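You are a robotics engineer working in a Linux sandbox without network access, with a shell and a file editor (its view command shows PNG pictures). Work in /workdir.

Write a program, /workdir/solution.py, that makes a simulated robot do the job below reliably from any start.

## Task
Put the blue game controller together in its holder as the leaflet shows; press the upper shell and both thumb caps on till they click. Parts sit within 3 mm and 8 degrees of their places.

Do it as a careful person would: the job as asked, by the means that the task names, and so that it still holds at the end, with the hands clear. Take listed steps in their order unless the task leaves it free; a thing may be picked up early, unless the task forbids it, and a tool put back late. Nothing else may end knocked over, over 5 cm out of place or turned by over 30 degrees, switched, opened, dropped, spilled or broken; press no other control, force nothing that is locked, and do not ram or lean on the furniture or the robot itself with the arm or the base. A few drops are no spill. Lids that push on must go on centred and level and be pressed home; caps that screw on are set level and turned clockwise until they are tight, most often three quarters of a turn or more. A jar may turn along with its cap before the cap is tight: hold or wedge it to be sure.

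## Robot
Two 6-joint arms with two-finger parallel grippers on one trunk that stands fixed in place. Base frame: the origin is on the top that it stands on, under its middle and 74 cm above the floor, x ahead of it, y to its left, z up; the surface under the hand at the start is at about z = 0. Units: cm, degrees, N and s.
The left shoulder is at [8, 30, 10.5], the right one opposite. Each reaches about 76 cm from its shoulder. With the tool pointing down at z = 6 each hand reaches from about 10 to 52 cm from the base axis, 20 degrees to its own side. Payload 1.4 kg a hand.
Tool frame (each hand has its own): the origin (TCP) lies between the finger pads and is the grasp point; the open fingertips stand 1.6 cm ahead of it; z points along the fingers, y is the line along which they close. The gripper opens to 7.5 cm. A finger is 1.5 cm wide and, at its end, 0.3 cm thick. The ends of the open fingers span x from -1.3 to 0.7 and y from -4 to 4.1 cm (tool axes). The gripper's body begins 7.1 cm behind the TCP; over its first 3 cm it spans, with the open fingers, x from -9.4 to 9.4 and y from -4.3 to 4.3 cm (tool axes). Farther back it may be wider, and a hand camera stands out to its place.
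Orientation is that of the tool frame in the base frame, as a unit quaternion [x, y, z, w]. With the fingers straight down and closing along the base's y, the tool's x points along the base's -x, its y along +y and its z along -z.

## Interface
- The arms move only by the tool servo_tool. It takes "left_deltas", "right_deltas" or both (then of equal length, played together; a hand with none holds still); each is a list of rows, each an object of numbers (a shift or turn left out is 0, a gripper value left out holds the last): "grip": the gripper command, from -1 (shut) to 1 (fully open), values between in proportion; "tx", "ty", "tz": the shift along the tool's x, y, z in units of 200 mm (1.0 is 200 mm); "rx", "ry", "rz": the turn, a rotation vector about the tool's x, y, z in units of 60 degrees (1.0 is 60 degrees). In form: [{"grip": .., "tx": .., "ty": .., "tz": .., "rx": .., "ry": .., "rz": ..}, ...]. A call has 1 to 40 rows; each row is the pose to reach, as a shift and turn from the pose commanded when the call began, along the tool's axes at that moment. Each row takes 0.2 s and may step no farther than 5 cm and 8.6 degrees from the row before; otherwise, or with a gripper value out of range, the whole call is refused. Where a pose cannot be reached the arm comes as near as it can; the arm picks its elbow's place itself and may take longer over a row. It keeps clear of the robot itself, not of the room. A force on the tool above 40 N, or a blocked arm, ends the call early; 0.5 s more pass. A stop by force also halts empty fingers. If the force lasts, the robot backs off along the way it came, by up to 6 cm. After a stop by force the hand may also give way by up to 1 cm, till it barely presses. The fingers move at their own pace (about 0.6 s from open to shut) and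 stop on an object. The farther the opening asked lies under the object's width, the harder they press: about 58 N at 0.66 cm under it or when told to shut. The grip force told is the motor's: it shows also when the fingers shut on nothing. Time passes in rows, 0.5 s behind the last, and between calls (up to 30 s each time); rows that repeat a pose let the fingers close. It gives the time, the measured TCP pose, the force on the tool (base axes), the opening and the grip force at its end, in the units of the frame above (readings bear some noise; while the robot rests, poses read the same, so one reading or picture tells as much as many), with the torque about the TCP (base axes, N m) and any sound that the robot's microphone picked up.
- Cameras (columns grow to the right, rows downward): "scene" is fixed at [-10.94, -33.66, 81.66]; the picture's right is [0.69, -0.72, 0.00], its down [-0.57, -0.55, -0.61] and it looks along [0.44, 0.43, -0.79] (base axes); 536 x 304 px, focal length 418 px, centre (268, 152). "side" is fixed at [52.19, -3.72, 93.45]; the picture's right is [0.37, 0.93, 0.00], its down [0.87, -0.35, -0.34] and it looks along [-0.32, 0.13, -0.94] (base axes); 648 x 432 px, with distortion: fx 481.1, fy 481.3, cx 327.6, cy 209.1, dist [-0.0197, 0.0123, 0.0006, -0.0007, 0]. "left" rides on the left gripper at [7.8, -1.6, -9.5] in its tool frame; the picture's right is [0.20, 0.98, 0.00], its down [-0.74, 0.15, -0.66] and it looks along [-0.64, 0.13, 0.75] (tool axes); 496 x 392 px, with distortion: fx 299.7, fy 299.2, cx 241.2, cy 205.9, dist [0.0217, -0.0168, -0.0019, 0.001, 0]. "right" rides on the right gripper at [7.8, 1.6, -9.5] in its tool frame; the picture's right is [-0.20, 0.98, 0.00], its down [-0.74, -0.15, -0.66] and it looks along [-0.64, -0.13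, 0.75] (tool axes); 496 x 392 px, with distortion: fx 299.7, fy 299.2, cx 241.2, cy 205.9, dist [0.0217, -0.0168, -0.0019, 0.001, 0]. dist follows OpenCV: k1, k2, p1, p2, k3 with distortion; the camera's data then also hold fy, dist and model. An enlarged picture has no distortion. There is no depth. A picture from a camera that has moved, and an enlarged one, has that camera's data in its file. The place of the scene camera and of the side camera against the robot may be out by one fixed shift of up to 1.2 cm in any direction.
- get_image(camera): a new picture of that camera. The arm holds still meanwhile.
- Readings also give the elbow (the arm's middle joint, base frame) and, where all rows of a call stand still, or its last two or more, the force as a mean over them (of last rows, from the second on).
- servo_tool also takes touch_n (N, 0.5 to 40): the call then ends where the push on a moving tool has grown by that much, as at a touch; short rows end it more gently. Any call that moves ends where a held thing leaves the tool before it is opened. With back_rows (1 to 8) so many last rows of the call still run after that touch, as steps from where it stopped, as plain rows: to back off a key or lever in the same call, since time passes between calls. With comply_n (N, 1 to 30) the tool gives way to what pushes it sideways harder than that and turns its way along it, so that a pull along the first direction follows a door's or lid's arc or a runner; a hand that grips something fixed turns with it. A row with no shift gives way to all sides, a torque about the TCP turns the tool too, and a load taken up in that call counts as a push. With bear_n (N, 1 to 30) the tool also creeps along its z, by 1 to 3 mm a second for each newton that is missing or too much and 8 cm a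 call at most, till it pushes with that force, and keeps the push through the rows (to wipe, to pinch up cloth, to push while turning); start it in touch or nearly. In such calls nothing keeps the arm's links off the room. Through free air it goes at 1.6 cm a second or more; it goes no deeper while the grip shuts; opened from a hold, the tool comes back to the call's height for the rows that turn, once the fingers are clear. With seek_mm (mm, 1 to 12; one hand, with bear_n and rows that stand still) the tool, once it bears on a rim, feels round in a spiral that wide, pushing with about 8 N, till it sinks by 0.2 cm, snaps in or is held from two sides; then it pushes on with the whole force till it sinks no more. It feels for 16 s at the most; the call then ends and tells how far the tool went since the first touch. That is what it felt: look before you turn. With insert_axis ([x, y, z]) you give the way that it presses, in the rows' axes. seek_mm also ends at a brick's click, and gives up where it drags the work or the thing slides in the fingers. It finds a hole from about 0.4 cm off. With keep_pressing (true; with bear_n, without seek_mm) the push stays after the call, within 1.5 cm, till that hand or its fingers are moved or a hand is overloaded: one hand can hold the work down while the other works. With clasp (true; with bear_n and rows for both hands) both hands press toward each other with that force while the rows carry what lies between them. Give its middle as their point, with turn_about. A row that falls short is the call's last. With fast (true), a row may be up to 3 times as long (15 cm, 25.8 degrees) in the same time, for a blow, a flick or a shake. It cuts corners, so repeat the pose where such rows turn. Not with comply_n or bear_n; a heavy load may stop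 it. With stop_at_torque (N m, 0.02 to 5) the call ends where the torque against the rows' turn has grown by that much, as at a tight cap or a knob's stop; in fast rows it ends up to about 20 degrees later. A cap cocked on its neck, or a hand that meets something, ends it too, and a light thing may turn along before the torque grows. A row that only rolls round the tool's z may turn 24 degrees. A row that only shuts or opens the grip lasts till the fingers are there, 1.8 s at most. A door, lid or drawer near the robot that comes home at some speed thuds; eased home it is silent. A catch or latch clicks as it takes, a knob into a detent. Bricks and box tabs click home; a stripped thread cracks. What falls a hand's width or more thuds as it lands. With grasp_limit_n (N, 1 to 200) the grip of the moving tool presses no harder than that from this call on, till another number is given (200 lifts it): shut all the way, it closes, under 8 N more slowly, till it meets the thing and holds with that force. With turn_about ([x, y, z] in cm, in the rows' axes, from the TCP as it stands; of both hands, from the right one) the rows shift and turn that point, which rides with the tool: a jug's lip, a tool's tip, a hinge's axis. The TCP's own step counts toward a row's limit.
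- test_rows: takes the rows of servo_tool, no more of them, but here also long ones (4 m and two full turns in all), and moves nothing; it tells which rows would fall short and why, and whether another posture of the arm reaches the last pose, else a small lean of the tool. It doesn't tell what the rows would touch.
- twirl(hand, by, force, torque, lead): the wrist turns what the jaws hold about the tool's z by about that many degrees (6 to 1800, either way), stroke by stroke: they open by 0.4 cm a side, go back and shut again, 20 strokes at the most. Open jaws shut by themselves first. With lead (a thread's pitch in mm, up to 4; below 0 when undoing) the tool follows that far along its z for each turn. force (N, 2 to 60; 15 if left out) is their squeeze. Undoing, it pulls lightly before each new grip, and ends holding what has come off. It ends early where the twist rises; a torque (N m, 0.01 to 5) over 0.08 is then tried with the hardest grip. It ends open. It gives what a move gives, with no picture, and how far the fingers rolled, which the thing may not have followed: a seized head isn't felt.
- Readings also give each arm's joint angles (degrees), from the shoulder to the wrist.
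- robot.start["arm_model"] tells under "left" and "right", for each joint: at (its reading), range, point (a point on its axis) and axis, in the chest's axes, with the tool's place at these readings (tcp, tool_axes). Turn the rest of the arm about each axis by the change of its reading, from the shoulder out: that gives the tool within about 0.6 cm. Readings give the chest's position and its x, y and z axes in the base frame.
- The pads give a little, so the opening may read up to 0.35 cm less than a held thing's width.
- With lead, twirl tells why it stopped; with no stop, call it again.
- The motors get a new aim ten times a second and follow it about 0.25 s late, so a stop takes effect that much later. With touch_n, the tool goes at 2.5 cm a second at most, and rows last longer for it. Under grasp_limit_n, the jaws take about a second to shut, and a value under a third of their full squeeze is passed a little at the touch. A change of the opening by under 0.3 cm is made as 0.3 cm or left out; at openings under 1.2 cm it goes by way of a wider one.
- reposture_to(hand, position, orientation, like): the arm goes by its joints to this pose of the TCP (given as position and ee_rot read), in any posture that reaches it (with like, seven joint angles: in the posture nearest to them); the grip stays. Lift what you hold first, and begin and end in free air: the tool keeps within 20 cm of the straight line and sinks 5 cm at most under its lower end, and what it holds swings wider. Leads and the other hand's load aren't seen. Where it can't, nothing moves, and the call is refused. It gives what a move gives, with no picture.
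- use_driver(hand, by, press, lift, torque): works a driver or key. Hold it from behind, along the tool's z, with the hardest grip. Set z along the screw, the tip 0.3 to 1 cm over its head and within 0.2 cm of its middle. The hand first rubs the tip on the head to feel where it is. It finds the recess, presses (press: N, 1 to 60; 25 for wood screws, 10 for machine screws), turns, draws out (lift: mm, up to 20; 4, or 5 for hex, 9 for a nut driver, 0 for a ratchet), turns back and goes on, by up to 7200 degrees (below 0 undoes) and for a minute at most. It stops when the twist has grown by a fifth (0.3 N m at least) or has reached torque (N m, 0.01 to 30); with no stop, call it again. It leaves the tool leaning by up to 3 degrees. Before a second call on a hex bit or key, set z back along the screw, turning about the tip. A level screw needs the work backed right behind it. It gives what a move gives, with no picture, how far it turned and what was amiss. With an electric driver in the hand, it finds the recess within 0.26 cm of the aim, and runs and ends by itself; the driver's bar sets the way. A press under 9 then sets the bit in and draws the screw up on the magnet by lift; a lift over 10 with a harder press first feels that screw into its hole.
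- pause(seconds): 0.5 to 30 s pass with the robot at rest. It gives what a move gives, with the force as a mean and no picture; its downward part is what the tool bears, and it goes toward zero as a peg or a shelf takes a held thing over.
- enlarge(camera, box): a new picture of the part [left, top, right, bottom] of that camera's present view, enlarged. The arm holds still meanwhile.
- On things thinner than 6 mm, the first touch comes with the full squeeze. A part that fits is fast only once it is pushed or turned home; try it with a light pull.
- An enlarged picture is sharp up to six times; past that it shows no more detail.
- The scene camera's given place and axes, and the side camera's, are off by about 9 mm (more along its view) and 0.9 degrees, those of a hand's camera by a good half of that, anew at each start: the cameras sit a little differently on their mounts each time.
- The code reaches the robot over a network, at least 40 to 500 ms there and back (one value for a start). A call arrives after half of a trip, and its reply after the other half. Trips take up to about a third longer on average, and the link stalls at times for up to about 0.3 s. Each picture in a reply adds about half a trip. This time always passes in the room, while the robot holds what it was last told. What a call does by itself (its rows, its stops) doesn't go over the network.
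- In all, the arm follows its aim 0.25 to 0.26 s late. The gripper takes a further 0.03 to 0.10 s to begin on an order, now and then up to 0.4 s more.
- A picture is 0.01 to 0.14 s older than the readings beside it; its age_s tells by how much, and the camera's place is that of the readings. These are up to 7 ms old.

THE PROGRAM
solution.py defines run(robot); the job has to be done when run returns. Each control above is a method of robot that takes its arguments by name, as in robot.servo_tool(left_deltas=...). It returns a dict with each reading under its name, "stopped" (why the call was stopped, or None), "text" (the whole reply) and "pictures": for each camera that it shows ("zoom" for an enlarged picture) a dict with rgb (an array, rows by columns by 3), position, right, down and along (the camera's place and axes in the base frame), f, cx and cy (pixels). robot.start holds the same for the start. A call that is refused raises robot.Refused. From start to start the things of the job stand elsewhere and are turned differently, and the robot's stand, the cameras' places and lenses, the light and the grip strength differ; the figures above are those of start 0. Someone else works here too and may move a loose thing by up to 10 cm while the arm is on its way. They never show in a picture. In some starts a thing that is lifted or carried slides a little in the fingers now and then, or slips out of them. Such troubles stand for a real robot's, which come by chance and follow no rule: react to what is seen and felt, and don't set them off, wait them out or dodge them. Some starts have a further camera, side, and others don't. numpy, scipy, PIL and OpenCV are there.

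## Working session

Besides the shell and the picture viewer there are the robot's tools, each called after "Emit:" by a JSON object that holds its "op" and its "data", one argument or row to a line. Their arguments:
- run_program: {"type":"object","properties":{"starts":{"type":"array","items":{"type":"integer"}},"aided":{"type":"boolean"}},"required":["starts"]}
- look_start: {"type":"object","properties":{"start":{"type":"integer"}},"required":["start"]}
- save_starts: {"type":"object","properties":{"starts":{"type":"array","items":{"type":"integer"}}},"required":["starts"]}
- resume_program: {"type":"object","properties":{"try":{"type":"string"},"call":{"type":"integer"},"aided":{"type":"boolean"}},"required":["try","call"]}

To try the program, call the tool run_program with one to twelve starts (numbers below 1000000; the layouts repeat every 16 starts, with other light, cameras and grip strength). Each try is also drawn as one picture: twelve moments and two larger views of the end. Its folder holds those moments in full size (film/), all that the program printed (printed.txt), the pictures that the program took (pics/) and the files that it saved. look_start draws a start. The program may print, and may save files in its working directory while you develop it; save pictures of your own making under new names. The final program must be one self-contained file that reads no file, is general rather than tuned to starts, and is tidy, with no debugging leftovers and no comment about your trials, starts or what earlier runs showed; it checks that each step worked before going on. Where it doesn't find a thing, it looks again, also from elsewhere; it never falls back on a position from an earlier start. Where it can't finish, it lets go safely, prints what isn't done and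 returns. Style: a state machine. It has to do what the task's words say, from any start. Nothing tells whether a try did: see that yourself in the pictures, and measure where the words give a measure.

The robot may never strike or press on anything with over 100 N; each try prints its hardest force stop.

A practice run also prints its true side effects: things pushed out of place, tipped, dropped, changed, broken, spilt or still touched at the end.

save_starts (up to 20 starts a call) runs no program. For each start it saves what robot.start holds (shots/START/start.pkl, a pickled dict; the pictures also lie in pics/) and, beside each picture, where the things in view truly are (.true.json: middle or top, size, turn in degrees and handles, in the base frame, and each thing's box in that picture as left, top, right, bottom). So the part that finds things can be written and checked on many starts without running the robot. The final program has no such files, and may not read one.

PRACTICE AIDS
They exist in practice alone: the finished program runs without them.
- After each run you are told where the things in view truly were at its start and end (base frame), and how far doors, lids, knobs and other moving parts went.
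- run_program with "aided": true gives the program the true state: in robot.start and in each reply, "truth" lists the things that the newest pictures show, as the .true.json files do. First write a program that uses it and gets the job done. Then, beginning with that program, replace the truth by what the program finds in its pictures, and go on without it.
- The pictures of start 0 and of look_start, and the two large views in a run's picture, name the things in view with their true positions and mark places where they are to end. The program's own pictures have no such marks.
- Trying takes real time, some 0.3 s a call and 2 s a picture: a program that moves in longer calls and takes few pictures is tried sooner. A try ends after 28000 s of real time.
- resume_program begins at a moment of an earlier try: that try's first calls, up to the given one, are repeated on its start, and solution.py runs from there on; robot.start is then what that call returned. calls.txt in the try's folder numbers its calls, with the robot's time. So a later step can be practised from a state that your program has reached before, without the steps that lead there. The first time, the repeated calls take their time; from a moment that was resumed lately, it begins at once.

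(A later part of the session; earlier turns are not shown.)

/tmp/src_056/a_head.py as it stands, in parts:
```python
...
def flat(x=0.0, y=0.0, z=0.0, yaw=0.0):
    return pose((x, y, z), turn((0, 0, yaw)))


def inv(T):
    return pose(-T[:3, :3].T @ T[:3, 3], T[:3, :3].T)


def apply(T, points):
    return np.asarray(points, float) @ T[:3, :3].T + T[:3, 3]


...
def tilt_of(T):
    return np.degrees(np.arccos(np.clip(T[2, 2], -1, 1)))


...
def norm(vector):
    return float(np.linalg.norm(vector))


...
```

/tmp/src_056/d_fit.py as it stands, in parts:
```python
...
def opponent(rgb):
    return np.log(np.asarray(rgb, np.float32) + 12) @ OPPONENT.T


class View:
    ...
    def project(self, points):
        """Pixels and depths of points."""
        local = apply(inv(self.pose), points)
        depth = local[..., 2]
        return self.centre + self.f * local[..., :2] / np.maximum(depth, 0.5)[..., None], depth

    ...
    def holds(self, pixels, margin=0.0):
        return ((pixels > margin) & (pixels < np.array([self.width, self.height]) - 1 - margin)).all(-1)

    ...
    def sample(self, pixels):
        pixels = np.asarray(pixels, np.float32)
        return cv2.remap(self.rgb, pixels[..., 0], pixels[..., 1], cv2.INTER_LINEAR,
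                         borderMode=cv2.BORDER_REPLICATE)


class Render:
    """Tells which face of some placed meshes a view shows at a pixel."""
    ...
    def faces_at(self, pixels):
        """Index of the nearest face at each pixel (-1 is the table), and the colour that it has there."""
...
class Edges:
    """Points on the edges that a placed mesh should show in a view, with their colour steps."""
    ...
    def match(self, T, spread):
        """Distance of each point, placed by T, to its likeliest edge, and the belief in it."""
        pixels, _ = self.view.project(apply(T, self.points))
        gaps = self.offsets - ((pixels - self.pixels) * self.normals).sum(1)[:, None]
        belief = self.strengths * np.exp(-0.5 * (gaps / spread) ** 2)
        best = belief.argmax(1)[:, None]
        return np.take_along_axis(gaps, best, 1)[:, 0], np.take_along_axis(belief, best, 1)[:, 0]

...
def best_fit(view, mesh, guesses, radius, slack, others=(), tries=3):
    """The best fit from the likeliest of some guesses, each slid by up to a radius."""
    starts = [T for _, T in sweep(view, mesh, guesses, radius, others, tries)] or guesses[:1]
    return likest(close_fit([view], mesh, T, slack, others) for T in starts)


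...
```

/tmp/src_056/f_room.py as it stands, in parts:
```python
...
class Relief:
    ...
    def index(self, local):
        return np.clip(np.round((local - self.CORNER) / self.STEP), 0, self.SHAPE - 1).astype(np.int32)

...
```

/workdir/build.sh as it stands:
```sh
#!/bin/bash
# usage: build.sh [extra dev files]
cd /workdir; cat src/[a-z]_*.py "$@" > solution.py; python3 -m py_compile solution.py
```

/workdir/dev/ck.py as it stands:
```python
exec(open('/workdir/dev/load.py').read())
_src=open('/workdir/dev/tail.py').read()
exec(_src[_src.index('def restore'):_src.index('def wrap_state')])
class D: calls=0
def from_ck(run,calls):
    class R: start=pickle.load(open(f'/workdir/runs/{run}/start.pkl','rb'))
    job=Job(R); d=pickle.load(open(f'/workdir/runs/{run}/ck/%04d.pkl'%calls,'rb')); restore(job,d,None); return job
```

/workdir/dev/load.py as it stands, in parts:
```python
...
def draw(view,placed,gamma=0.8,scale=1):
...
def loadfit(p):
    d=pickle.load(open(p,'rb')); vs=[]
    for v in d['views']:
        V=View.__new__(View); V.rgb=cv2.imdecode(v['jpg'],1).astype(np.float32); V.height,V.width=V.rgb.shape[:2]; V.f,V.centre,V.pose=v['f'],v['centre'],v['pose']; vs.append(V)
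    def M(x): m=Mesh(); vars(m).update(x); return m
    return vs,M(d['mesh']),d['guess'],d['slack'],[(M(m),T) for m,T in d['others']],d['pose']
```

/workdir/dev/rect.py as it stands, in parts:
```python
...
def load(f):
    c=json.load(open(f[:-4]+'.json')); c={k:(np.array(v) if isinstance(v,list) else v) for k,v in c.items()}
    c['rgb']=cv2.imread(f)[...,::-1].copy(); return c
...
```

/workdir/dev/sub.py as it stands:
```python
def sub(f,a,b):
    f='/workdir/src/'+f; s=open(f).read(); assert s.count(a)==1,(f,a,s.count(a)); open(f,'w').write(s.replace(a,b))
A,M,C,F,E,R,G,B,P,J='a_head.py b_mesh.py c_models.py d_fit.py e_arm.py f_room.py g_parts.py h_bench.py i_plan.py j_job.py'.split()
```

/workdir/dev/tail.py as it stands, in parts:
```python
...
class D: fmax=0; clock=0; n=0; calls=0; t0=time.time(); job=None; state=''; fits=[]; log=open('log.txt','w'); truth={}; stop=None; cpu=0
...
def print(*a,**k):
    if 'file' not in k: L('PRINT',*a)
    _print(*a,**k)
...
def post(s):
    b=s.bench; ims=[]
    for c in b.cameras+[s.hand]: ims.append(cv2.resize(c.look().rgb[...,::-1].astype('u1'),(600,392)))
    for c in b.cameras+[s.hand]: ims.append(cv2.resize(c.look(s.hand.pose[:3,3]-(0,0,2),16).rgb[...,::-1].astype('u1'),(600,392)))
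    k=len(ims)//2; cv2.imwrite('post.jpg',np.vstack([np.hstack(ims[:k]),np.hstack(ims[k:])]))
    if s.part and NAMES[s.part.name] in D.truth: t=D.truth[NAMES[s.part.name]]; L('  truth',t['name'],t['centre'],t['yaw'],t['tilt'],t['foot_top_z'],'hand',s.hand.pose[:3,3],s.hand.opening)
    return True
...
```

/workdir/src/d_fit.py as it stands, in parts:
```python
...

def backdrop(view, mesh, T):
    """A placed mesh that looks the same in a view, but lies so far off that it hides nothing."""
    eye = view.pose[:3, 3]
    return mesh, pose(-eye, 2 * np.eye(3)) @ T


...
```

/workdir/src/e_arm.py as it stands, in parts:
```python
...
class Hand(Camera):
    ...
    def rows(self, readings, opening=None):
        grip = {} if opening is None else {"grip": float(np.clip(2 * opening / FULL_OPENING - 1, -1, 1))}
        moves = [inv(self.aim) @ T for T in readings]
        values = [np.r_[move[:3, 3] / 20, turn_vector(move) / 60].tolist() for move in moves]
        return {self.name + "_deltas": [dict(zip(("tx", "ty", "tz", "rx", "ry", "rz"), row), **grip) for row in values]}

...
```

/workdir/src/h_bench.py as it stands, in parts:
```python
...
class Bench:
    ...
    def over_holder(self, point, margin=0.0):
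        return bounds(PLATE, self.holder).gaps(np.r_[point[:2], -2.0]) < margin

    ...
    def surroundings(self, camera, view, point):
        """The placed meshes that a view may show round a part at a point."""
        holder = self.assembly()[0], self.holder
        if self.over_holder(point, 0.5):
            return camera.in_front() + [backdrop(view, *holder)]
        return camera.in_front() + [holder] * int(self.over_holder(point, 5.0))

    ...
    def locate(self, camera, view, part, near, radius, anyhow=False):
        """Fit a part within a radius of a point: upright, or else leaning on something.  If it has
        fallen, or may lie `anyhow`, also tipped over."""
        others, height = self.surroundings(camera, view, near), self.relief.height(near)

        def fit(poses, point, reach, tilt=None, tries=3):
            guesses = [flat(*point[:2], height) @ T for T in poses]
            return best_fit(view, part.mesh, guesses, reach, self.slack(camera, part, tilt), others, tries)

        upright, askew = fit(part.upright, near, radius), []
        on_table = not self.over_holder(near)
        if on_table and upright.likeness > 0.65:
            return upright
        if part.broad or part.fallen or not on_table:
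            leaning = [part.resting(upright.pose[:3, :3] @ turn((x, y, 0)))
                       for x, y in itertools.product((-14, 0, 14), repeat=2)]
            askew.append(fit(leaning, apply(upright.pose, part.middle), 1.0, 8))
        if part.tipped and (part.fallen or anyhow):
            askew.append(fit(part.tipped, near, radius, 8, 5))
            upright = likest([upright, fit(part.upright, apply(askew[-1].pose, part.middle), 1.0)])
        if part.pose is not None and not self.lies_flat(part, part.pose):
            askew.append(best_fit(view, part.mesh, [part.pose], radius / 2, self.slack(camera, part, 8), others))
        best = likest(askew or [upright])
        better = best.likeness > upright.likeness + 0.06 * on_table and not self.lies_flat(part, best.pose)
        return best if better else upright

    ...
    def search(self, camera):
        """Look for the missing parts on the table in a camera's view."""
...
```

```bash
cd /workdir; cat > /tmp/res.py <<'E'
R_='/workdir/runs/057_start'
RESUME=[(R_+'140',552,'plan'),(R_+'147',590,'plan')]
def _stop(s,n):
    if n in ('recover','give_up') and s.part.setbacks<8:
        post(s); os.rename('post.jpg','post%04d.jpg'%D.calls)
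    return s.part.setbacks>8 or s.part.name=='upper shell'
D.stop=_stop
E
./build.sh dev/tail.py /tmp/res.py
```

```text
(no output)
```

Emit:
{"op": "resume_program", "data": {
  "try": "057_start140",
  "call": 552
}}

```text
start 140: the program ran to its end; ended at 2209 s after 492 calls; force stops 1, the hardest at 40 N; side effects: none; picture: runs/058_start140/film.png
truly, at the start (base frame, cm): red rumble motor middle [18.1, -6.0, 1.2], turned -178.0 degrees; yellow rumble motor middle [26.5, 13.9, 1.2], turned 137.0 degrees; battery pack middle [35.7, 36.7, 0.6], turned -159.0 degrees; controller board middle [20.3, 24.5, 1.1], turned -92.0 degrees; cross key middle [45.9, 5.8, 0.9], turned 115.0 degrees; orange key row middle [22.2, -12.5, 0.9], turned 6.0 degrees; upper controller shell middle [40.4, -9.4, 1.0], turned 88.0 degrees; thumb cap middle [27.0, -7.3, 0.9], turned -56.0 degrees; thumb cap middle [49.7, 11.4, 0.9], turned -116.0 degrees; small board rest middle [46.5, 31.0, 0.7], turned -90.0 degrees; key switch middle [32.8, -30.5, 0.8], turned -90.0 degrees; keypad board middle [47.0, -35.0, 2.4], turned -90.0 degrees; key switch middle [33.2, -25.5, 0.8], turned -90.0 degrees; key switch middle [33.2, -35.5, 0.8], turned -90.0 degrees; long board rest middle [47.0, -35.0, 0.7], turned -90.0 degrees; key switch middle [27.0, -25.5, 0.8], turned -90.0 degrees
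truly, at the end (base frame, cm): red rumble motor middle [34.2, 18.0, 2.1], turned -165.0 degrees; yellow rumble motor middle [34.3, 6.1, 2.1], turned 79.0 degrees; battery pack middle [38.4, 12.1, 1.5], turned -90.0 degrees; controller board middle [34.8, 29.4, 1.1], turned -120.0 degrees; cross key middle [24.9, 2.5, 0.9], turned 103.0 degrees; orange key row middle [36.1, 28.6, 1.1], turned -120.0 degrees; upper controller shell middle [40.4, -9.4, 1.0], turned 88.0 degrees; thumb cap middle [27.0, -7.3, 0.9], turned -56.0 degrees; thumb cap middle [49.7, 11.4, 0.9], turned -116.0 degrees; lower controller shell middle [36.7, 12.1, 1.7], turned -90.0 degrees; small board rest middle [46.5, 31.0, 0.7], turned -90.0 degrees; thumb cap rest middle [49.0, -5.0, 0.7], turned -90.0 degrees; leaflet middle [63.6, 12.0, 13.3], turned -90.0 degrees; key switch middle [33.2, -25.5, 0.8], turned -90.0 degrees; key switch middle [27.0, -25.5, 0.8], turned -90.0 degrees; key switch middle [32.8, -30.5, 0.8], turned -90.0 degrees
cross key: the cross key isn't where it was seen
board: it has been knocked out of its place
key row: it has been knocked out of its place
key row: the key row isn't where it was seen
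key row: the fingers didn't get hold of the key row
key row: the fingers didn't get hold of the key row
key row: the key row isn't where it was seen
key row: the fingers didn't get hold of the key row
key row: the fingers didn't get hold of the key row
```

Emit:
{"op": "resume_program", "data": {
  "try": "057_start147",
  "call": 590
}}

```text
start 147: the program ran to its end; ended at 1151 s after 213 calls; force stops 0; side effects: none; picture: runs/059_start147/film.png
truly, at the start (base frame, cm): red rumble motor middle [44.0, 24.4, 1.2], turned -179.0 degrees; yellow rumble motor middle [19.0, 31.0, 1.2], turned -131.0 degrees; battery pack middle [22.8, 37.6, 0.6], turned 142.0 degrees; controller board middle [38.4, 38.6, 1.1], turned -171.0 degrees; cross key middle [32.4, 9.0, 0.9], turned -158.0 degrees; orange key row middle [28.2, 29.0, 0.9], turned 64.0 degrees; upper controller shell middle [36.0, -5.1, 1.0], turned 149.0 degrees; thumb cap middle [22.6, 13.1, 0.9], turned 42.0 degrees; thumb cap middle [22.4, 21.5, 0.9], turned -176.0 degrees; lower controller shell middle [36.8, 22.0, 1.7], turned -90.0 degrees; small board rest middle [45.5, 34.5, 0.7], turned -101.0 degrees; keypad board middle [47.0, -25.0, 2.4], turned -90.0 degrees; long board rest middle [47.0, -25.0, 0.7], turned -90.0 degrees; keypad case middle [36.2, -40.0, 1.0], turned -90.0 degrees; keypad cover middle [27.0, -40.0, 0.6], turned -90.0 degrees; key switch middle [27.0, -15.5, 0.8], turned -90.0 degrees
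truly, at the end (base frame, cm): red rumble motor middle [34.3, 27.9, 2.1], turned -116.0 degrees; yellow rumble motor middle [34.2, 16.0, 2.1], turned 139.0 degrees; battery pack middle [38.4, 21.9, 1.5], turned 90.0 degrees; controller board middle [38.5, 22.0, 3.2], turned -90.0 degrees; cross key middle [37.7, 22.1, 3.2], turned -90.0 degrees; orange key row middle [40.0, 22.0, 3.2], turned 90.0 degrees; upper controller shell middle [36.0, -5.1, 1.0], turned 149.0 degrees; thumb cap middle [22.6, 13.1, 0.9], turned 42.0 degrees; thumb cap middle [22.4, 21.5, 0.9], turned -176.0 degrees; lower controller shell middle [36.7, 22.0, 1.7], turned -90.0 degrees; keypad board middle [47.0, -25.0, 2.4], turned -90.0 degrees; long board rest middle [47.0, -25.0, 0.7], turned -90.0 degrees; keypad case middle [36.2, -40.0, 1.0], turned -90.0 degrees; small board rest middle [45.6, 34.5, 0.7], turned -102.0 degrees; keypad cover middle [27.0, -40.0, 0.6], turned -90.0 degrees; thumb cap rest middle [49.0, 5.0, 0.7], turned -90.0 degrees
```

```bash
cd /workdir; grep -E "==|PRINT|STOP|  move |examine|anchor_at_guides|reckoned" runs/058_start140/log.txt | grep -v "head pan" | cut -c1-200 | head -90; ls runs/058_start140/post*
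```

```text
[552 323s] == plan cross key (t 0)
[552 323s] == search cross key (t 0)
[570 446s] == plan cross key (t 0)
[570 449s]   move right cross key cost 21.8 (0, np.float64(1.88), [0.0, 0.0]) open 2.8 tool yaw -4 tilt 27 from [41.35  4.68  1.83] tilt 96 spot (array([24.3 ,  2.97]), 56, 96)  
[570 449s] == approach cross key (t 0)
[576 462s] PRINT cross key: the cross key isn't where it was seen
[576 462s] == recover cross key (t 0)
[582 467s] == plan cross key (t 0)
[582 467s] == search cross key (t 0)
[688 1020s] == plan cross key (t 0)
[688 1022s]   move right cross key cost 18.5 (0, np.float64(2.5), [0.3, 0.0]) open 4.1 tool yaw 56 tilt 27 from [35.38  7.63  3.47] tilt 139 spot (array([25.31,  2.96]), 3, 139)  
[688 1022s] == approach cross key (t 0)
[695 1053s]   move right cross key cost 57.2 (0, np.float64(2.51), [0.1, 0.0]) open 4.1 tool yaw 48 tilt 15 from [35.61  7.81  3.34] tilt 135 spot (array([25.4 ,  2.95]), -12, 135)  AT
[696 1054s] == come_down cross key (t 0)
[706 1063s] == grasp cross key (t 1295)
[709 1067s] == set_aside cross key (t 1299)
[721 1078s] == plan cross key (t 1314)
[721 1078s] == review cross key (t 1314)
[728 1082s]    #116 anchor_at_guides assembly score 0.78 n 417 at [36.28 11.48 -0.06] yaw -89.8 tilt 0.0 moved [-0.11  0.02 -0.06  0.03  0.03 -0.16] 
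[728 1084s]    #117 examine lower shell score 0.55 n 1235 at [36.42 11.52  0.61] yaw -89.5 tilt 0.2 moved [0.02 0.06 0.01 0.24 0.03 0.16] 
[728 1084s]   reckoned off [0.02 0.05 0.01] shift [-0. -0.  0.]
[733 1087s]    #118 anchor_at_guides assembly score 0.26 n 1447 at [36.47 11.83  0.3 ] yaw -91.7 tilt 0.3 moved [ 0.07  0.37  0.3   0.27  0.1  -2.12] 
[733 1088s]    #119 anchor_at_guides assembly score 0.66 n 1393 at [36.99 12.09  0.34] yaw -96.1 tilt 4.7 moved [-0.18  0.14  0.34  4.66  0.58 -0.49] 
[733 1088s]    #120 examine key row score 0.79 n 283 at [39.79 11.45  2.38] yaw -89.8 tilt 1.4 moved [ 0.11 -0.04  0.03 -0.04 -1.36 -0.22] 
[733 1088s]   reckoned off [ 0.06 -0.04  0.08] shift [-0.03 -0.    0.05]
[738 1092s]    #121 anchor_at_guides assembly score 0.31 n 1152 at [36.2  10.88 -0.23] yaw -89.3 tilt 0.1 moved [-0.2  -0.58 -0.23  0.05  0.13  0.35] 
[738 1093s]    #122 anchor_at_guides assembly score 0.62 n 1070 at [35.8  10.92 -0.42] yaw -83.1 tilt 4.5 moved [ 0.06  0.01 -0.42 -4.35 -1.17  0.51] 
[738 1093s]    #123 examine board score 0.31 n 579 at [38.21 11.66  2.33] yaw -91.5 tilt 1.5 moved [-0.02  0.18  0.23  1.38 -0.47 -1.91] 
[738 1093s]   reckoned off [-0.03  0.16  0.23] shift [ 0.  0. -0.]
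[738 1093s] PRINT board: it has been knocked out of its place
[738 1093s] == recover board (t 0)
[744 1096s] == plan board (t 0)
[744 1096s] == search board (t 0)
[757 1139s] == plan board (t 0)
[757 1140s]   move left board cost 2.0 (90, 1.58, [-5, 0]) open 3.2 tool yaw -7 tilt 16 from [38.69 11.63  2.45] tilt 5 spot (array([35., 30.]), -120, 0)  
[757 1140s] == approach board (t 0)
[762 1150s]   move left board cost -0.5 (90, 1.58, [-5, 0]) open 3.2 tool yaw -7 tilt 16 from [39.33 11.52  2.72] tilt 4 spot (array([35., 30.]), -120, 0)  AT
[763 1150s] == come_down board (t 0)
[771 1156s] == grasp board (t 1393)
[774 1159s] == set_aside board (t 1397)
[784 1168s] == plan board (t 1409)
[784 1168s] == review board (t 1409)
[789 1171s]    #142 anchor_at_guides assembly score 0.86 n 449 at [36.8  11.31  0.09] yaw -89.6 tilt 0.3 moved [ 0.4  -0.15  0.09  0.24 -0.18  0.03] 
[789 1171s]    #143 examine lower shell score 0.71 n 1133 at [36.34 11.53  0.62] yaw -89.6 tilt 0.1 moved [-0.06  0.07  0.02  0.07  0.02  0.04] 
[789 1171s]   reckoned off [-0.06  0.07  0.01] shift [ 0.  0. -0.]
[794 1175s]    #144 anchor_at_guides assembly score 0.72 n 1744 at [36.45 11.57 -0.01] yaw -89.6 tilt 0.5 moved [ 0.05  0.11 -0.01 -0.42 -0.28 -0.03] 
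[794 1175s]    #145 examine key row score 0.31 n 346 at [39.73 11.39  2.7 ] yaw -89.7 tilt 5.7 moved [ 0.05 -0.1   0.34 -0.36  5.73 -0.12] 
[794 1175s]   reckoned off [ 0.11 -0.1   0.39] shift [-0.03 -0.01  0.06]
[794 1175s] PRINT key row: it has been knocked out of its place
[794 1175s] == recover key row (t 0)
[800 1179s] == plan key row (t 0)
[800 1179s] == search key row (t 0)
[819 1292s] == plan key row (t 0)
[819 1293s]   move right key row cost 9.7 (90, 4.39, [0.0, 0.0]) open 6.0 tool yaw 86 tilt 27 from [41.69  4.64  0.6 ] tilt 0 spot (array([17.5,  0. ]), 0, 0)  
[819 1293s] == approach key row (t 0)
[825 1306s] PRINT key row: the key row isn't where it was seen
[825 1306s] == recover key row (t 0)
[831 1311s] == plan key row (t 0)
[831 1311s] == search key row (t 0)
[848 1416s] == plan key row (t 0)
[848 1417s]   move left key row cost 2.8 (90, 4.39, [0.0, 0.0]) open 6.0 tool yaw 1 tilt 29 from [36.94 12.07  1.45] tilt 14 spot (array([25., 10.]), -150, 0)  
[848 1417s] == approach key row (t 0)
[853 1434s]   move left key row cost 35.3 (0, np.float64(5.04), [-0.6, 0.0]) open 5.9 tool yaw -5 tilt 43 from [36.01 11.36  1.88] tilt 103 spot (array([22.57, 10.82]), -8, 103)  AT
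[854 1434s] == come_down key row (t 0)
[861 1440s] == grasp key row (t 1634)
[862 1442s]   STOP stopped in row 1 (left hand): the force on the tool passed its limit at 40 N (the readings are from after the stop); the commanded pose is now the measured one
[865 1445s] PRINT key row: the fingers didn't get hold of the key row
[865 1445s] == recover key row (t 1640)
[871 1448s] == plan key row (t 0)
[871 1448s] == search key row (t 0)
[888 1556s] == plan key row (t 0)
[888 1558s]   move left key row cost 11.2 (180, 0.84, [0.0, 0.0]) open 1.7 tool yaw -91 tilt 13 from [36.96 11.45  1.06] tilt 10 spot (array([25., 10.]), 60, 0)  
[888 1558s] == approach key row (t 0)
[893 1572s]   move left key row cost -1.3 (180, 0.84, [0.0, 0.0]) open 2.4 tool yaw -89 tilt 4 from [36.52 12.12  1.67] tilt 4 spot (array([25., 10.]), 120, 0)  AT
[894 1572s] == come_down key row (t 0)
[903 1579s] == grasp key row (t 1748)
[907 1583s] PRINT key row: the fingers didn't get hold of the key row
[907 1583s] == recover key row (t 1753)
[913 1586s] == plan key row (t 0)
[913 1586s] == search key row (t 0)
[930 1694s] == plan key row (t 0)
[930 1695s]   move left key row cost 12.0 (90, 4.39, [0.0, 0.0]) open 6.0 tool yaw -100 tilt 47 from [41.4   4.03  0.34] tilt 11 spot (array([25., 10.]), 180, 0)  
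[930 1695s] == approach key row (t 0)
[934 1706s] PRINT key row: the key row isn't where it was seen
[934 1706s] == recover key row (t 0)
[940 1710s] == plan key row (t 0)
[940 1710s] == search key row (t 0)
[955 1820s] == plan key row (t 0)
[955 1821s]   move left key row cost 7.2 (90, 4.39, [0.0, 0.0]) open 6.0 tool yaw 1 tilt 3 from [37.08 11.96  1.28] tilt 12 spot (array([25., 10.]), -90, 0)  
[955 1821s] == approach key row (t 0)
runs/058_start140/post0582.jpg
runs/058_start140/post0744.jpg
runs/058_start140/post0800.jpg
runs/058_start140/post0831.jpg
runs/058_start140/post0871.jpg
runs/058_start140/post0913.jpg
runs/058_start140/post0940.jpg
```

```bash
cd /workdir; cat > /tmp/t.py <<'E'
exec(open('/workdir/dev/ck.py').read())
import re
ims=[];rows=[]
for run in sorted(glob.glob('runs/05[789]_start*')+glob.glob('runs/04[34]_start*')):
    cks=sorted(glob.glob(run+'/ck/*.pkl'))
    H=pickle.load(open(cks[-1],'rb'))['holder']
    if H is None: continue
    for p in sorted(glob.glob(run+'/f/*_locate_*.pkl')):
        m=re.search(r'/(\d+)_locate_(.*)_([\d.]+)\.pkl',p); sc=float(m.group(3))
        if sc<0.38 or m.group(2) in ('board','upper_shell','lower_shell'): continue
        d=pickle.load(open(p,'rb')); loc=(inv(H)@d['pose'])[:3,3]
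        if abs(loc[0])<10 and abs(loc[1])<7: rows.append((p,m.group(2),sc,loc))
print(len(rows)); pickle.dump(rows,open('/tmp/rows.pkl','wb'))
import collections; print(collections.Counter((r[0].split('/')[1],r[1]) for r in rows))
E
python3 /tmp/t.py
```

```text
261
Counter({('043_start62', 'left_thumb_cap'): 34, ('058_start140', 'key_row'): 33, ('043_start58', 'cross_key'): 22, ('057_start146', 'red_motor'): 13, ('043_start53', 'yellow_motor'): 12, ('043_start59', 'yellow_motor'): 12, ('057_start140', 'cross_key'): 12, ('058_start140', 'cross_key'): 11, ('044_start22', 'left_thumb_cap'): 10, ('043_start54', 'yellow_motor'): 7, ('044_start48', 'left_thumb_cap'): 6, ('044_start54', 'battery'): 6, ('057_start147', 'yellow_motor'): 6, ('044_start53', 'cross_key'): 5, ('057_start143', 'yellow_motor'): 5, ('059_start147', 'key_row'): 5, ('044_start55', 'left_thumb_cap'): 4, ('044_start59', 'yellow_motor'): 4, ('057_start144', 'key_row'): 4, ('057_start146', 'yellow_motor'): 4, ('057_start146', 'left_thumb_cap'): 4, ('057_start149', 'cross_key'): 4, ('044_start17', 'yellow_motor'): 3, ('044_start48', 'yellow_motor'): 3, ('044_start51', 'red_motor'): 3, ('044_start53', 'battery'): 3, ('044_start53', 'left_thumb_cap'): 3, ('057_start148', 'left_thumb_cap'): 3, ('044_start17', 'red_motor'): 2, ('044_start52', 'left_thumb_cap'): 2, ('044_start55', 'key_row'): 2, ('057_start142', 'red_motor'): 2, ('057_start144', 'left_thumb_cap'): 2, ('057_start145', 'red_motor'): 2, ('057_start149', 'left_thumb_cap'): 2, ('057_start150', 'left_thumb_cap'): 2, ('057_start151', 'key_row'): 2, ('044_start58', 'red_motor'): 1, ('057_start148', 'battery'): 1})
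```

```bash
cd /workdir; cat > /tmp/t2.py <<'E'
exec(open('/workdir/dev/ck.py').read())
rows=pickle.load(open('/tmp/rows.pkl','rb'))
def hue_match(view,mesh,T):
    pixels=view.project(apply(T,mesh.points))[0]
    low,high=pixels.min(0),pixels.max(0)
    grid=np.stack(np.meshgrid(*np.linspace(low,high,24).T),-1).reshape(-1,2)
    faces,colours=Render(view,[(mesh,T)]).faces_at(grid)
    on=(faces>=0)&view.holds(grid)
    if on.sum()<5: return 0
    d=opponent(view.sample(grid[None])[0][on])-opponent(colours[on])
    return float((np.linalg.norm(d*(0.5,1,1),axis=1)<0.4).mean())
out=[]
for p,name,sc,loc in rows:
    vs,mesh,guess,slack,others,T=loadfit(p)
    e=Edges(vs[0],mesh,T,others)
    if len(e)<6: continue
    e.search(2.25); b=e.match(T,1.2)[1]; like=(b.mean()+np.average(b,weights=e.size**2))/2
    if like<0.44: continue
    h=hue_match(vs[0],mesh,T)
    c=vs[0].project(apply(T,mesh.points))[0]; m=(c.min(0)+c.max(0))/2; s=np.ptp(c,axis=0).max()*1.5
    im=draw(vs[0],[(mesh,T)]); k=130/s
    im=cv2.warpAffine(im,np.float32([[k,0,65-k*m[0]],[0,k,65-k*m[1]]]),(130,130),flags=cv2.INTER_AREA)
    cv2.putText(im,'%.2f h%.2f'%(like,h),(2,12),0,0.45,(255,255,255),3);cv2.putText(im,'%.2f h%.2f'%(like,h),(2,12),0,0.45,(0,0,200),1)
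    cv2.putText(im,name[-9:]+' %d'%tilt_of(T),(2,126),0,0.42,(0,255,255),1)
    out.append((name[-5:],h,like,im))
out.sort(key=lambda o:(o[0],o[1])); print(len(out))
pickle.dump(out,open('/tmp/out.pkl','wb'))
grid([o[3] for o in out][:168],14)
E
python3 /tmp/t2.py
```

```text
183
```

View /tmp/m.png

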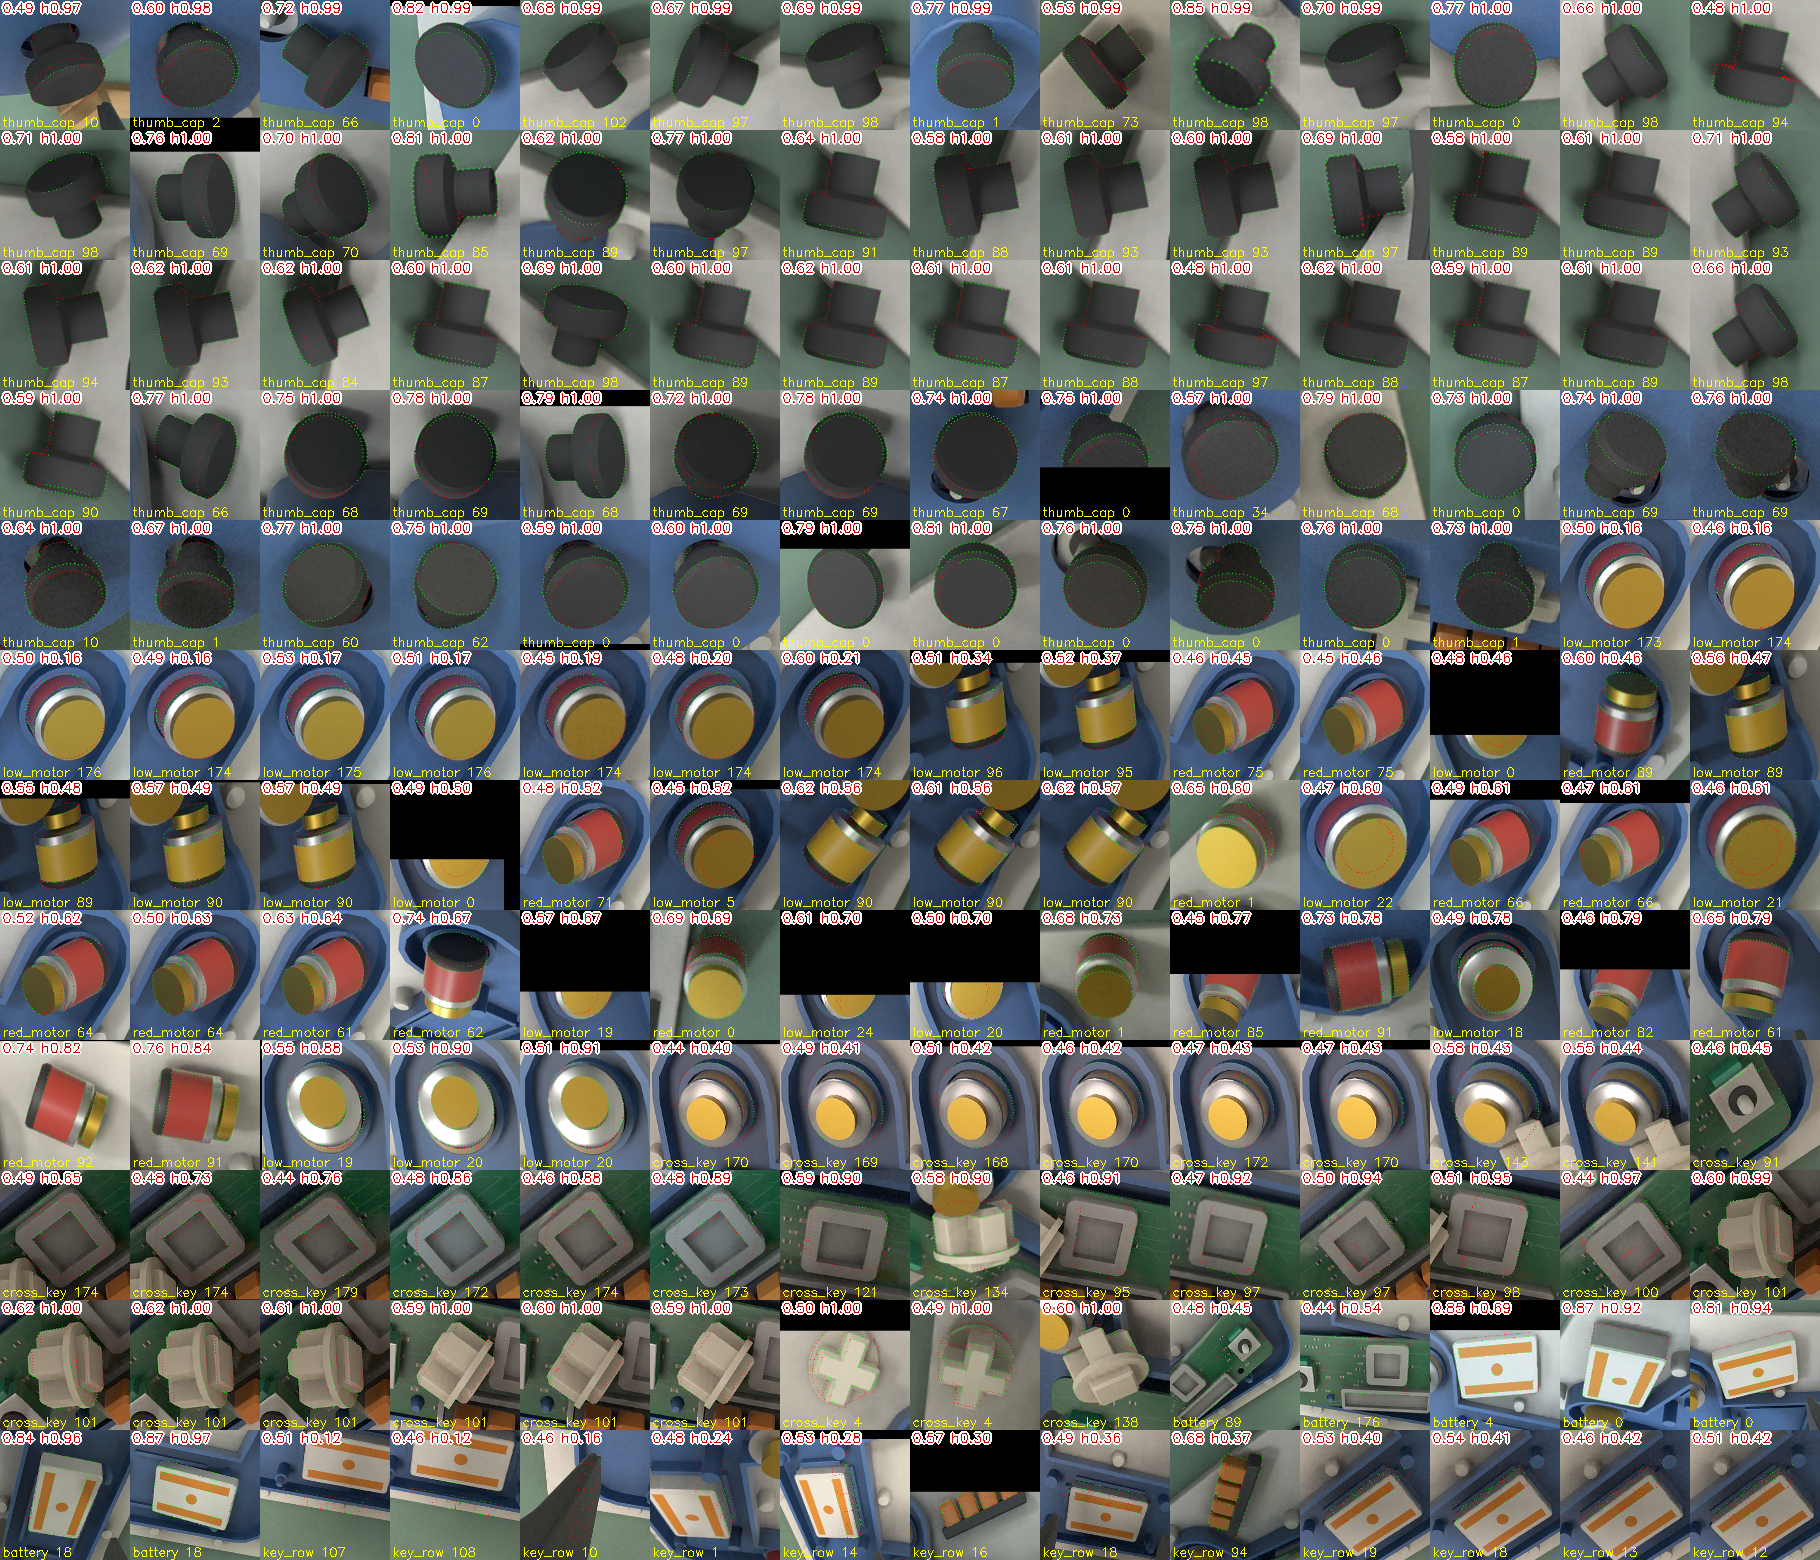

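```bash
cd /workdir; python3 - <<'E'
s=open('/tmp/t2.py').read()
a=s.index('def hue_match'); b=s.index('out=[]')
s=s[:a]+'''def hue_match(view,mesh,T,others):
    corners=view.project(apply(T,mesh.points))[0]
    grid=np.stack(np.meshgrid(*np.linspace(corners.min(0),corners.max(0),24).T),-1).reshape(-1,2)
    grid=grid[view.holds(grid)&(Render(view,[(mesh,T)]).faces_at(grid)[0]>=0)]
    if len(grid)<5: return 0
    seen=opponent(view.sample(grid[None])[0])
    w,wo=(np.minimum(np.linalg.norm((seen-opponent(Render(view,placed).faces_at(grid)[1]))*(0.5,1,1),axis=1),0.8).mean() for placed in ([(mesh,T),*others],others))
    return wo-w
'''+s[b:]
s=s.replace("hue_match(vs[0],mesh,T)","hue_match(vs[0],mesh,T,others)").replace("out.sort(key=lambda o:(o[0],o[1]))","out.sort(key=lambda o:o[1])").replace("[:168],14","[:112],14")
open('/tmp/t2.py','w').write(s)
E
python3 /tmp/t2.py
```

```text
183
```

View /tmp/m.png

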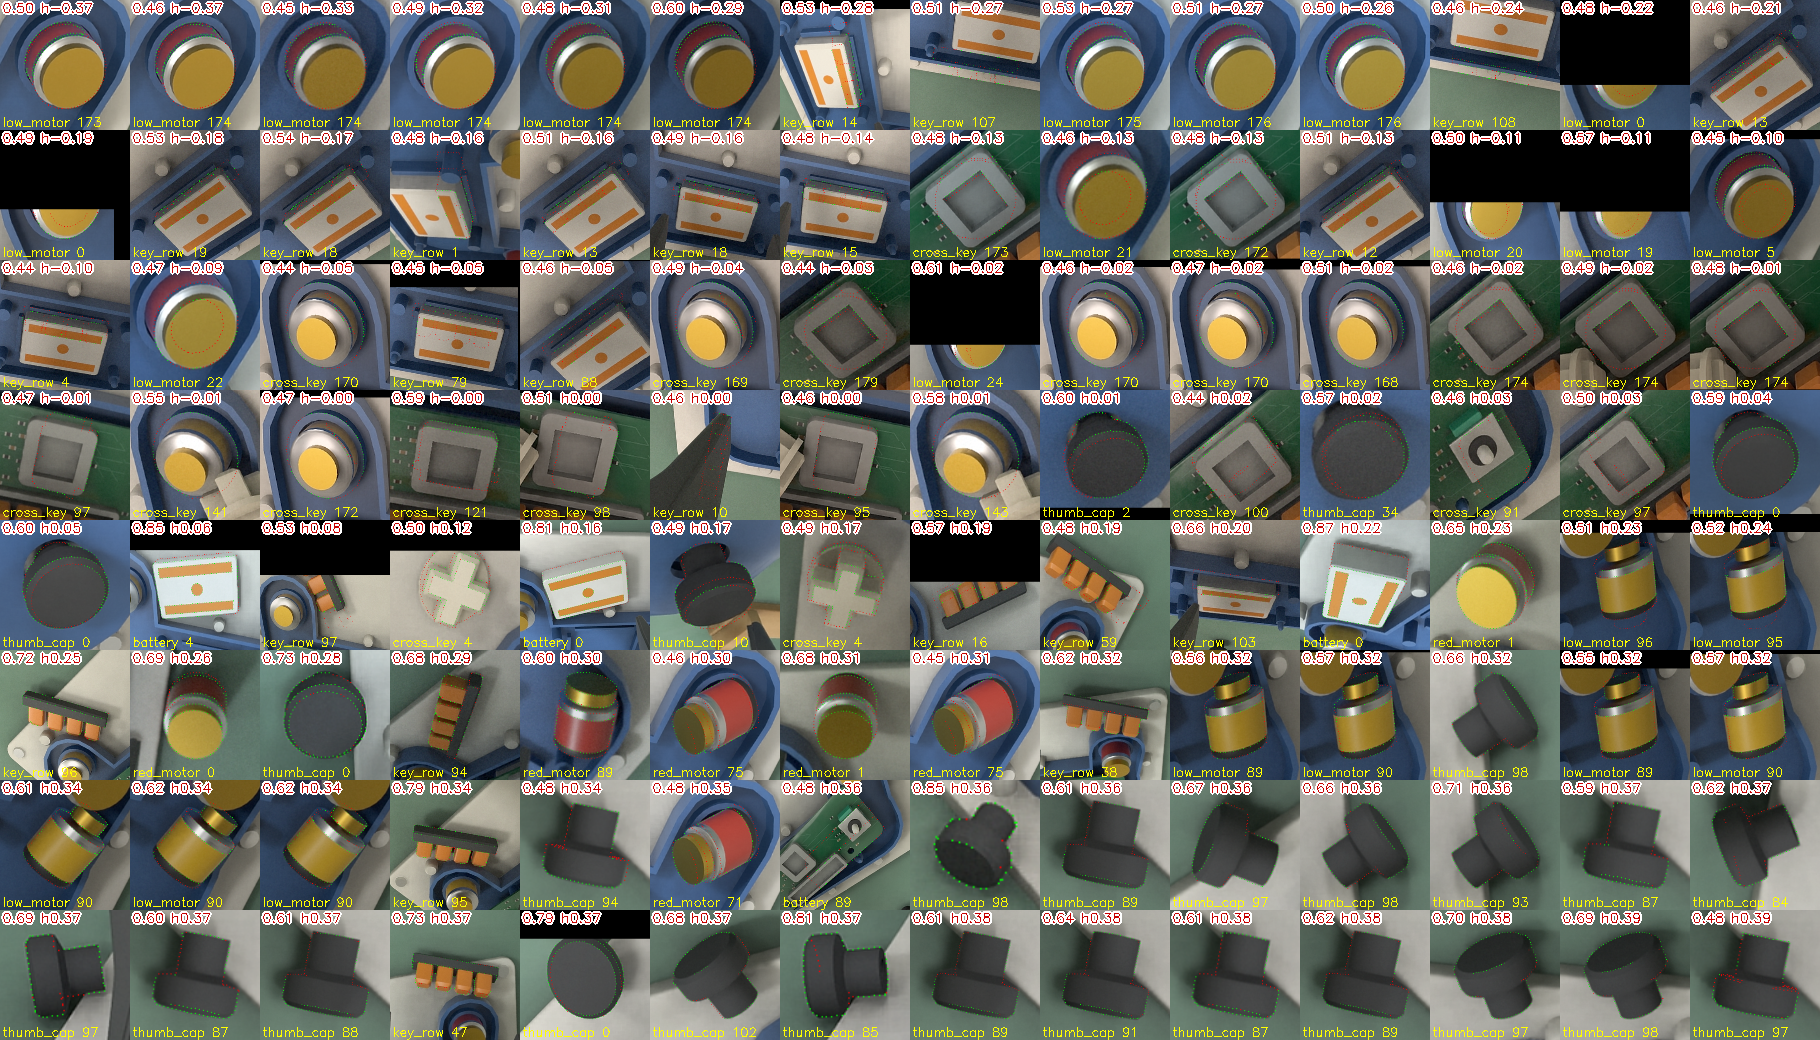

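```bash
cd /workdir; python3 - <<'E'
s=open('/tmp/t2.py').read()
a=s.index('def hue_match'); b=s.index('out=[]')
s=s[:a]+'''def hue_match(view,mesh,T,others):
    corners = view.project(apply(T, mesh.points))[0]
    spread = corners.min(0) + np.ptp(corners, axis=0) * np.linspace(-0.2, 1.2, 32)[:, None]
    pixels = np.stack(np.meshgrid(*spread.T), -1).reshape(-1, 2)
    seen, shown = opponent(view.sample(pixels[None])[0]), view.holds(pixels)
    faces, own = Render(view, [(mesh, T)]).faces_at(pixels)
    inside, outside = shown & (faces >= 0), shown & (faces < 0)
    if min(inside.sum(), outside.sum()) < 5:
        return 0.0
    errors = [seen - opponent(colours) for colours in (Render(view, others).faces_at(pixels)[1], own)]
    cast = np.median(errors[0][outside], axis=0)
    without, present = (np.minimum(np.linalg.norm((e[inside] - cast) * (0.5, 1, 1), axis=1), 0.8).mean() for e in errors)
    return without - present
'''+s[b:]
s=s.replace("[:112],14","[28:98],14")
open('/tmp/t2.py','w').write(s)
E
python3 /tmp/t2.py
```

```text
183
```

View /tmp/m.png

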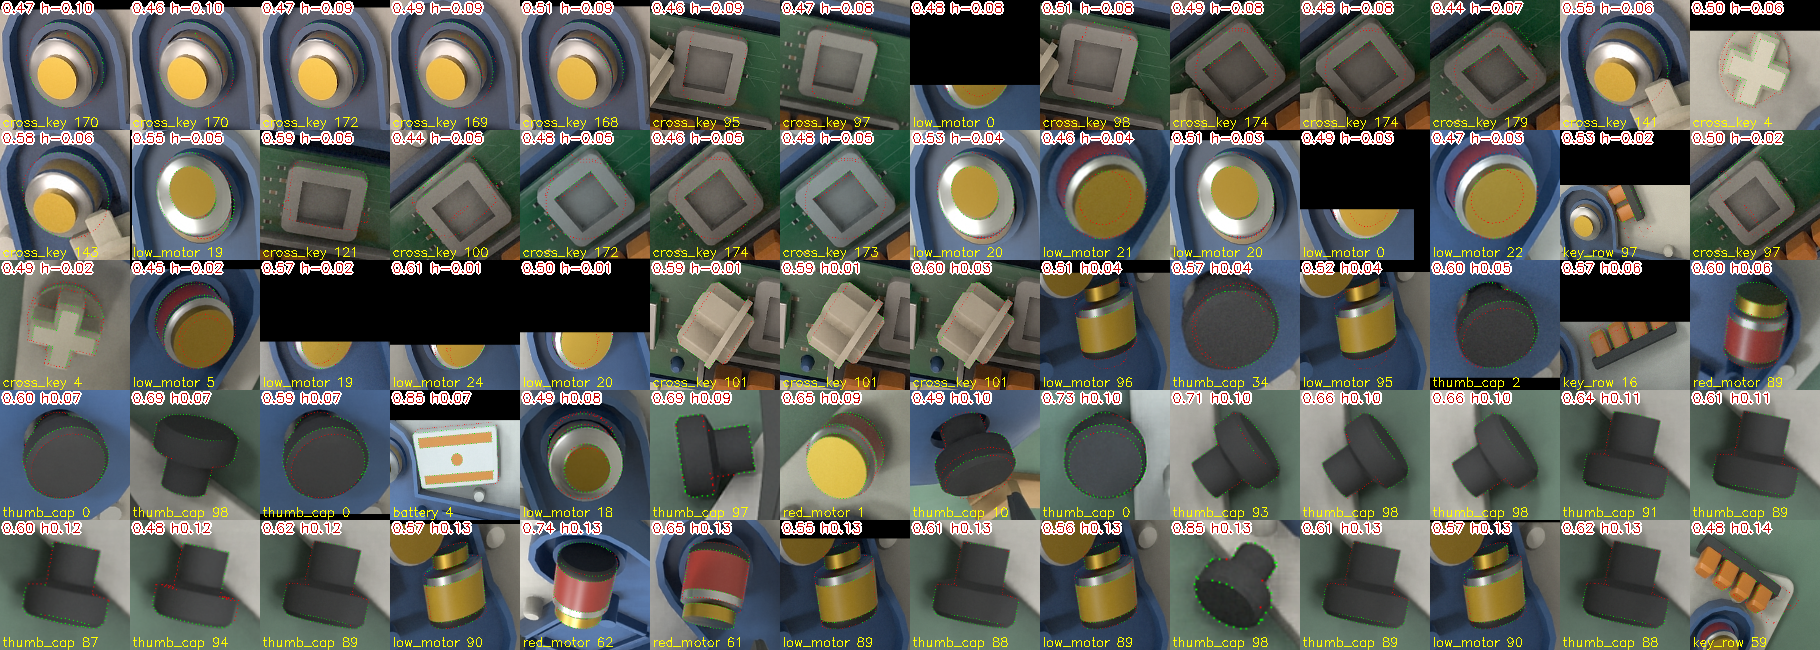

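```bash
cd /workdir; cat > /tmp/p4.py <<'E'
exec(open('/workdir/dev/sub.py').read())
sub(F,'''def backdrop(view, mesh, T):''','''def novelty(view, mesh, T, others):
    """How much better the colours within a placed mesh's outline agree with it than with the other meshes alone."""
    corners = view.project(apply(T, mesh.points))[0]
    pixels = np.stack(np.meshgrid(*np.linspace(corners.min(0), corners.max(0), 24).T), -1).reshape(-1, 2)
    pixels = pixels[view.holds(pixels) & (Render(view, [(mesh, T)]).faces_at(pixels)[0] >= 0)]
    if len(pixels) < 5:
        return 0.0
    seen = opponent(view.sample(pixels[None])[0])
    misses = [seen - opponent(Render(view, placed).faces_at(pixels)[1]) for placed in (others, [(mesh, T), *others])]
    without, present = np.minimum(np.linalg.norm(np.array(misses) * (0.5, 1, 1), axis=-1), 0.8).mean(1)
    return without - present


def backdrop(view, mesh, T):''')
sub(B,'''        fallen, or may lie `anyhow`, also tipped over."""
        others, height = self.surroundings(camera, view, near), self.relief.height(near)

        def fit(poses, point, reach, tilt=None, tries=3):
            guesses = [flat(*point[:2], height) @ T for T in poses]
            return best_fit(view, part.mesh, guesses, reach, self.slack(camera, part, tilt), others, tries)

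        upright, askew = fit(part.upright, near, radius), []
        on_table = not self.over_holder(near)
''','''        fallen, or may lie `anyhow`, also tipped over.  On the holder it has to stand out from what is built."""
        others, height = self.surroundings(camera, view, near), self.relief.height(near)
        on_table = not self.over_holder(near)

        def fit(poses, point, reach, tilt=None, tries=3):
            guesses = poses if point is None else [flat(*point[:2], height) @ T for T in poses]
            best = best_fit(view, part.mesh, guesses, reach, self.slack(camera, part, tilt), others, tries)
            if not on_table:
                best.likeness -= 3 * np.clip(0.06 - novelty(view, part.mesh, best.pose, others), 0, 0.1)
            return best

        upright, askew = fit(part.upright, near, radius), []
''')
sub(B,'''askew.append(best_fit(view, part.mesh, [part.pose], radius / 2, self.slack(camera, part, 8), others))''','''askew.append(fit([part.pose], None, radius / 2, 8))''')
E
python3 /tmp/p4.py; sed -n '780,786p' runs/058_start140/calls.txt; ls runs/058_start140/ck | sed -n 8,24p | tr '\n' ' '; cat > /tmp/res.py <<'E'
RESUME=[('/workdir/runs/058_start140',784,'plan')]
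def _stop(s,n):
    if n in ('recover','give_up') and s.part.setbacks<8:
        post(s); os.rename('post.jpg','post%04d.jpg'%D.calls)
    return s.part.setbacks>8 or s.part.name=='upper shell'
D.stop=_stop
E
./build.sh dev/tail.py /tmp/res.py
```

```text
780 1403.5 s servo_tool
781 1405.4 s servo_tool
782 1406.6 s servo_tool
783 1408.0 s servo_tool
784 1409.1 s servo_tool
785 1411.5 s servo_tool
786 1412.5 s servo_tool
0709.pkl 0721.pkl 0738.pkl 0744.pkl 0757.pkl 0763.pkl 0771.pkl 0774.pkl 0784.pkl 0794.pkl 0800.pkl 0819.pkl 0825.pkl 0831.pkl 0848.pkl 0854.pkl 0861.pkl 
```

Emit:
{"op": "resume_program", "data": {
  "try": "058_start140",
  "call": 784
}}

```text
start 140: the program ran to its end; ended at 2319 s after 435 calls; force stops 0; side effects: none; picture: runs/060_start140/film.png
truly, at the start (base frame, cm): red rumble motor middle [18.1, -6.0, 1.2], turned -178.0 degrees; yellow rumble motor middle [26.5, 13.9, 1.2], turned 137.0 degrees; battery pack middle [35.7, 36.7, 0.6], turned -159.0 degrees; controller board middle [20.3, 24.5, 1.1], turned -92.0 degrees; cross key middle [45.9, 5.8, 0.9], turned 115.0 degrees; orange key row middle [22.2, -12.5, 0.9], turned 6.0 degrees; upper controller shell middle [40.4, -9.4, 1.0], turned 88.0 degrees; thumb cap middle [27.0, -7.3, 0.9], turned -56.0 degrees; thumb cap middle [49.7, 11.4, 0.9], turned -116.0 degrees; small board rest middle [46.5, 31.0, 0.7], turned -90.0 degrees; key switch middle [32.8, -30.5, 0.8], turned -90.0 degrees; keypad board middle [47.0, -35.0, 2.4], turned -90.0 degrees; key switch middle [33.2, -25.5, 0.8], turned -90.0 degrees; key switch middle [33.2, -35.5, 0.8], turned -90.0 degrees; long board rest middle [47.0, -35.0, 0.7], turned -90.0 degrees; key switch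 middle [27.0, -25.5, 0.8], turned -90.0 degrees
truly, at the end (base frame, cm): red rumble motor middle [34.2, 18.0, 2.1], turned -174.0 degrees; yellow rumble motor middle [34.3, 6.1, 2.1], turned 75.0 degrees; controller board middle [38.4, 12.1, 3.2], turned -90.0 degrees; cross key middle [37.6, 12.1, 3.2], turned 0.0 degrees; orange key row middle [39.8, 12.0, 3.2], turned -90.0 degrees; upper controller shell middle [40.4, -9.4, 1.0], turned 88.0 degrees; thumb cap middle [27.0, -7.3, 0.9], turned -56.0 degrees; thumb cap middle [49.7, 11.4, 0.9], turned -116.0 degrees; lower controller shell middle [36.7, 12.1, 1.7], turned -90.0 degrees; keypad board middle [47.0, -35.0, 2.4], turned -90.0 degrees; key switch middle [32.8, -30.5, 0.8], turned -90.0 degrees; key switch middle [33.2, -25.5, 0.8], turned -90.0 degrees; long board rest middle [47.0, -35.0, 0.7], turned -90.0 degrees; key switch middle [33.2, -35.5, 0.8], turned -90.0 degrees; key switch middle [27.0, -25.5, 0.8], turned -90.0 degrees; thumb cap rest middle [49.0, -5.0, 0.7], turned -90.0 degrees
key row: it has been knocked out of its place
key row: the key row isn't where it was seen
```

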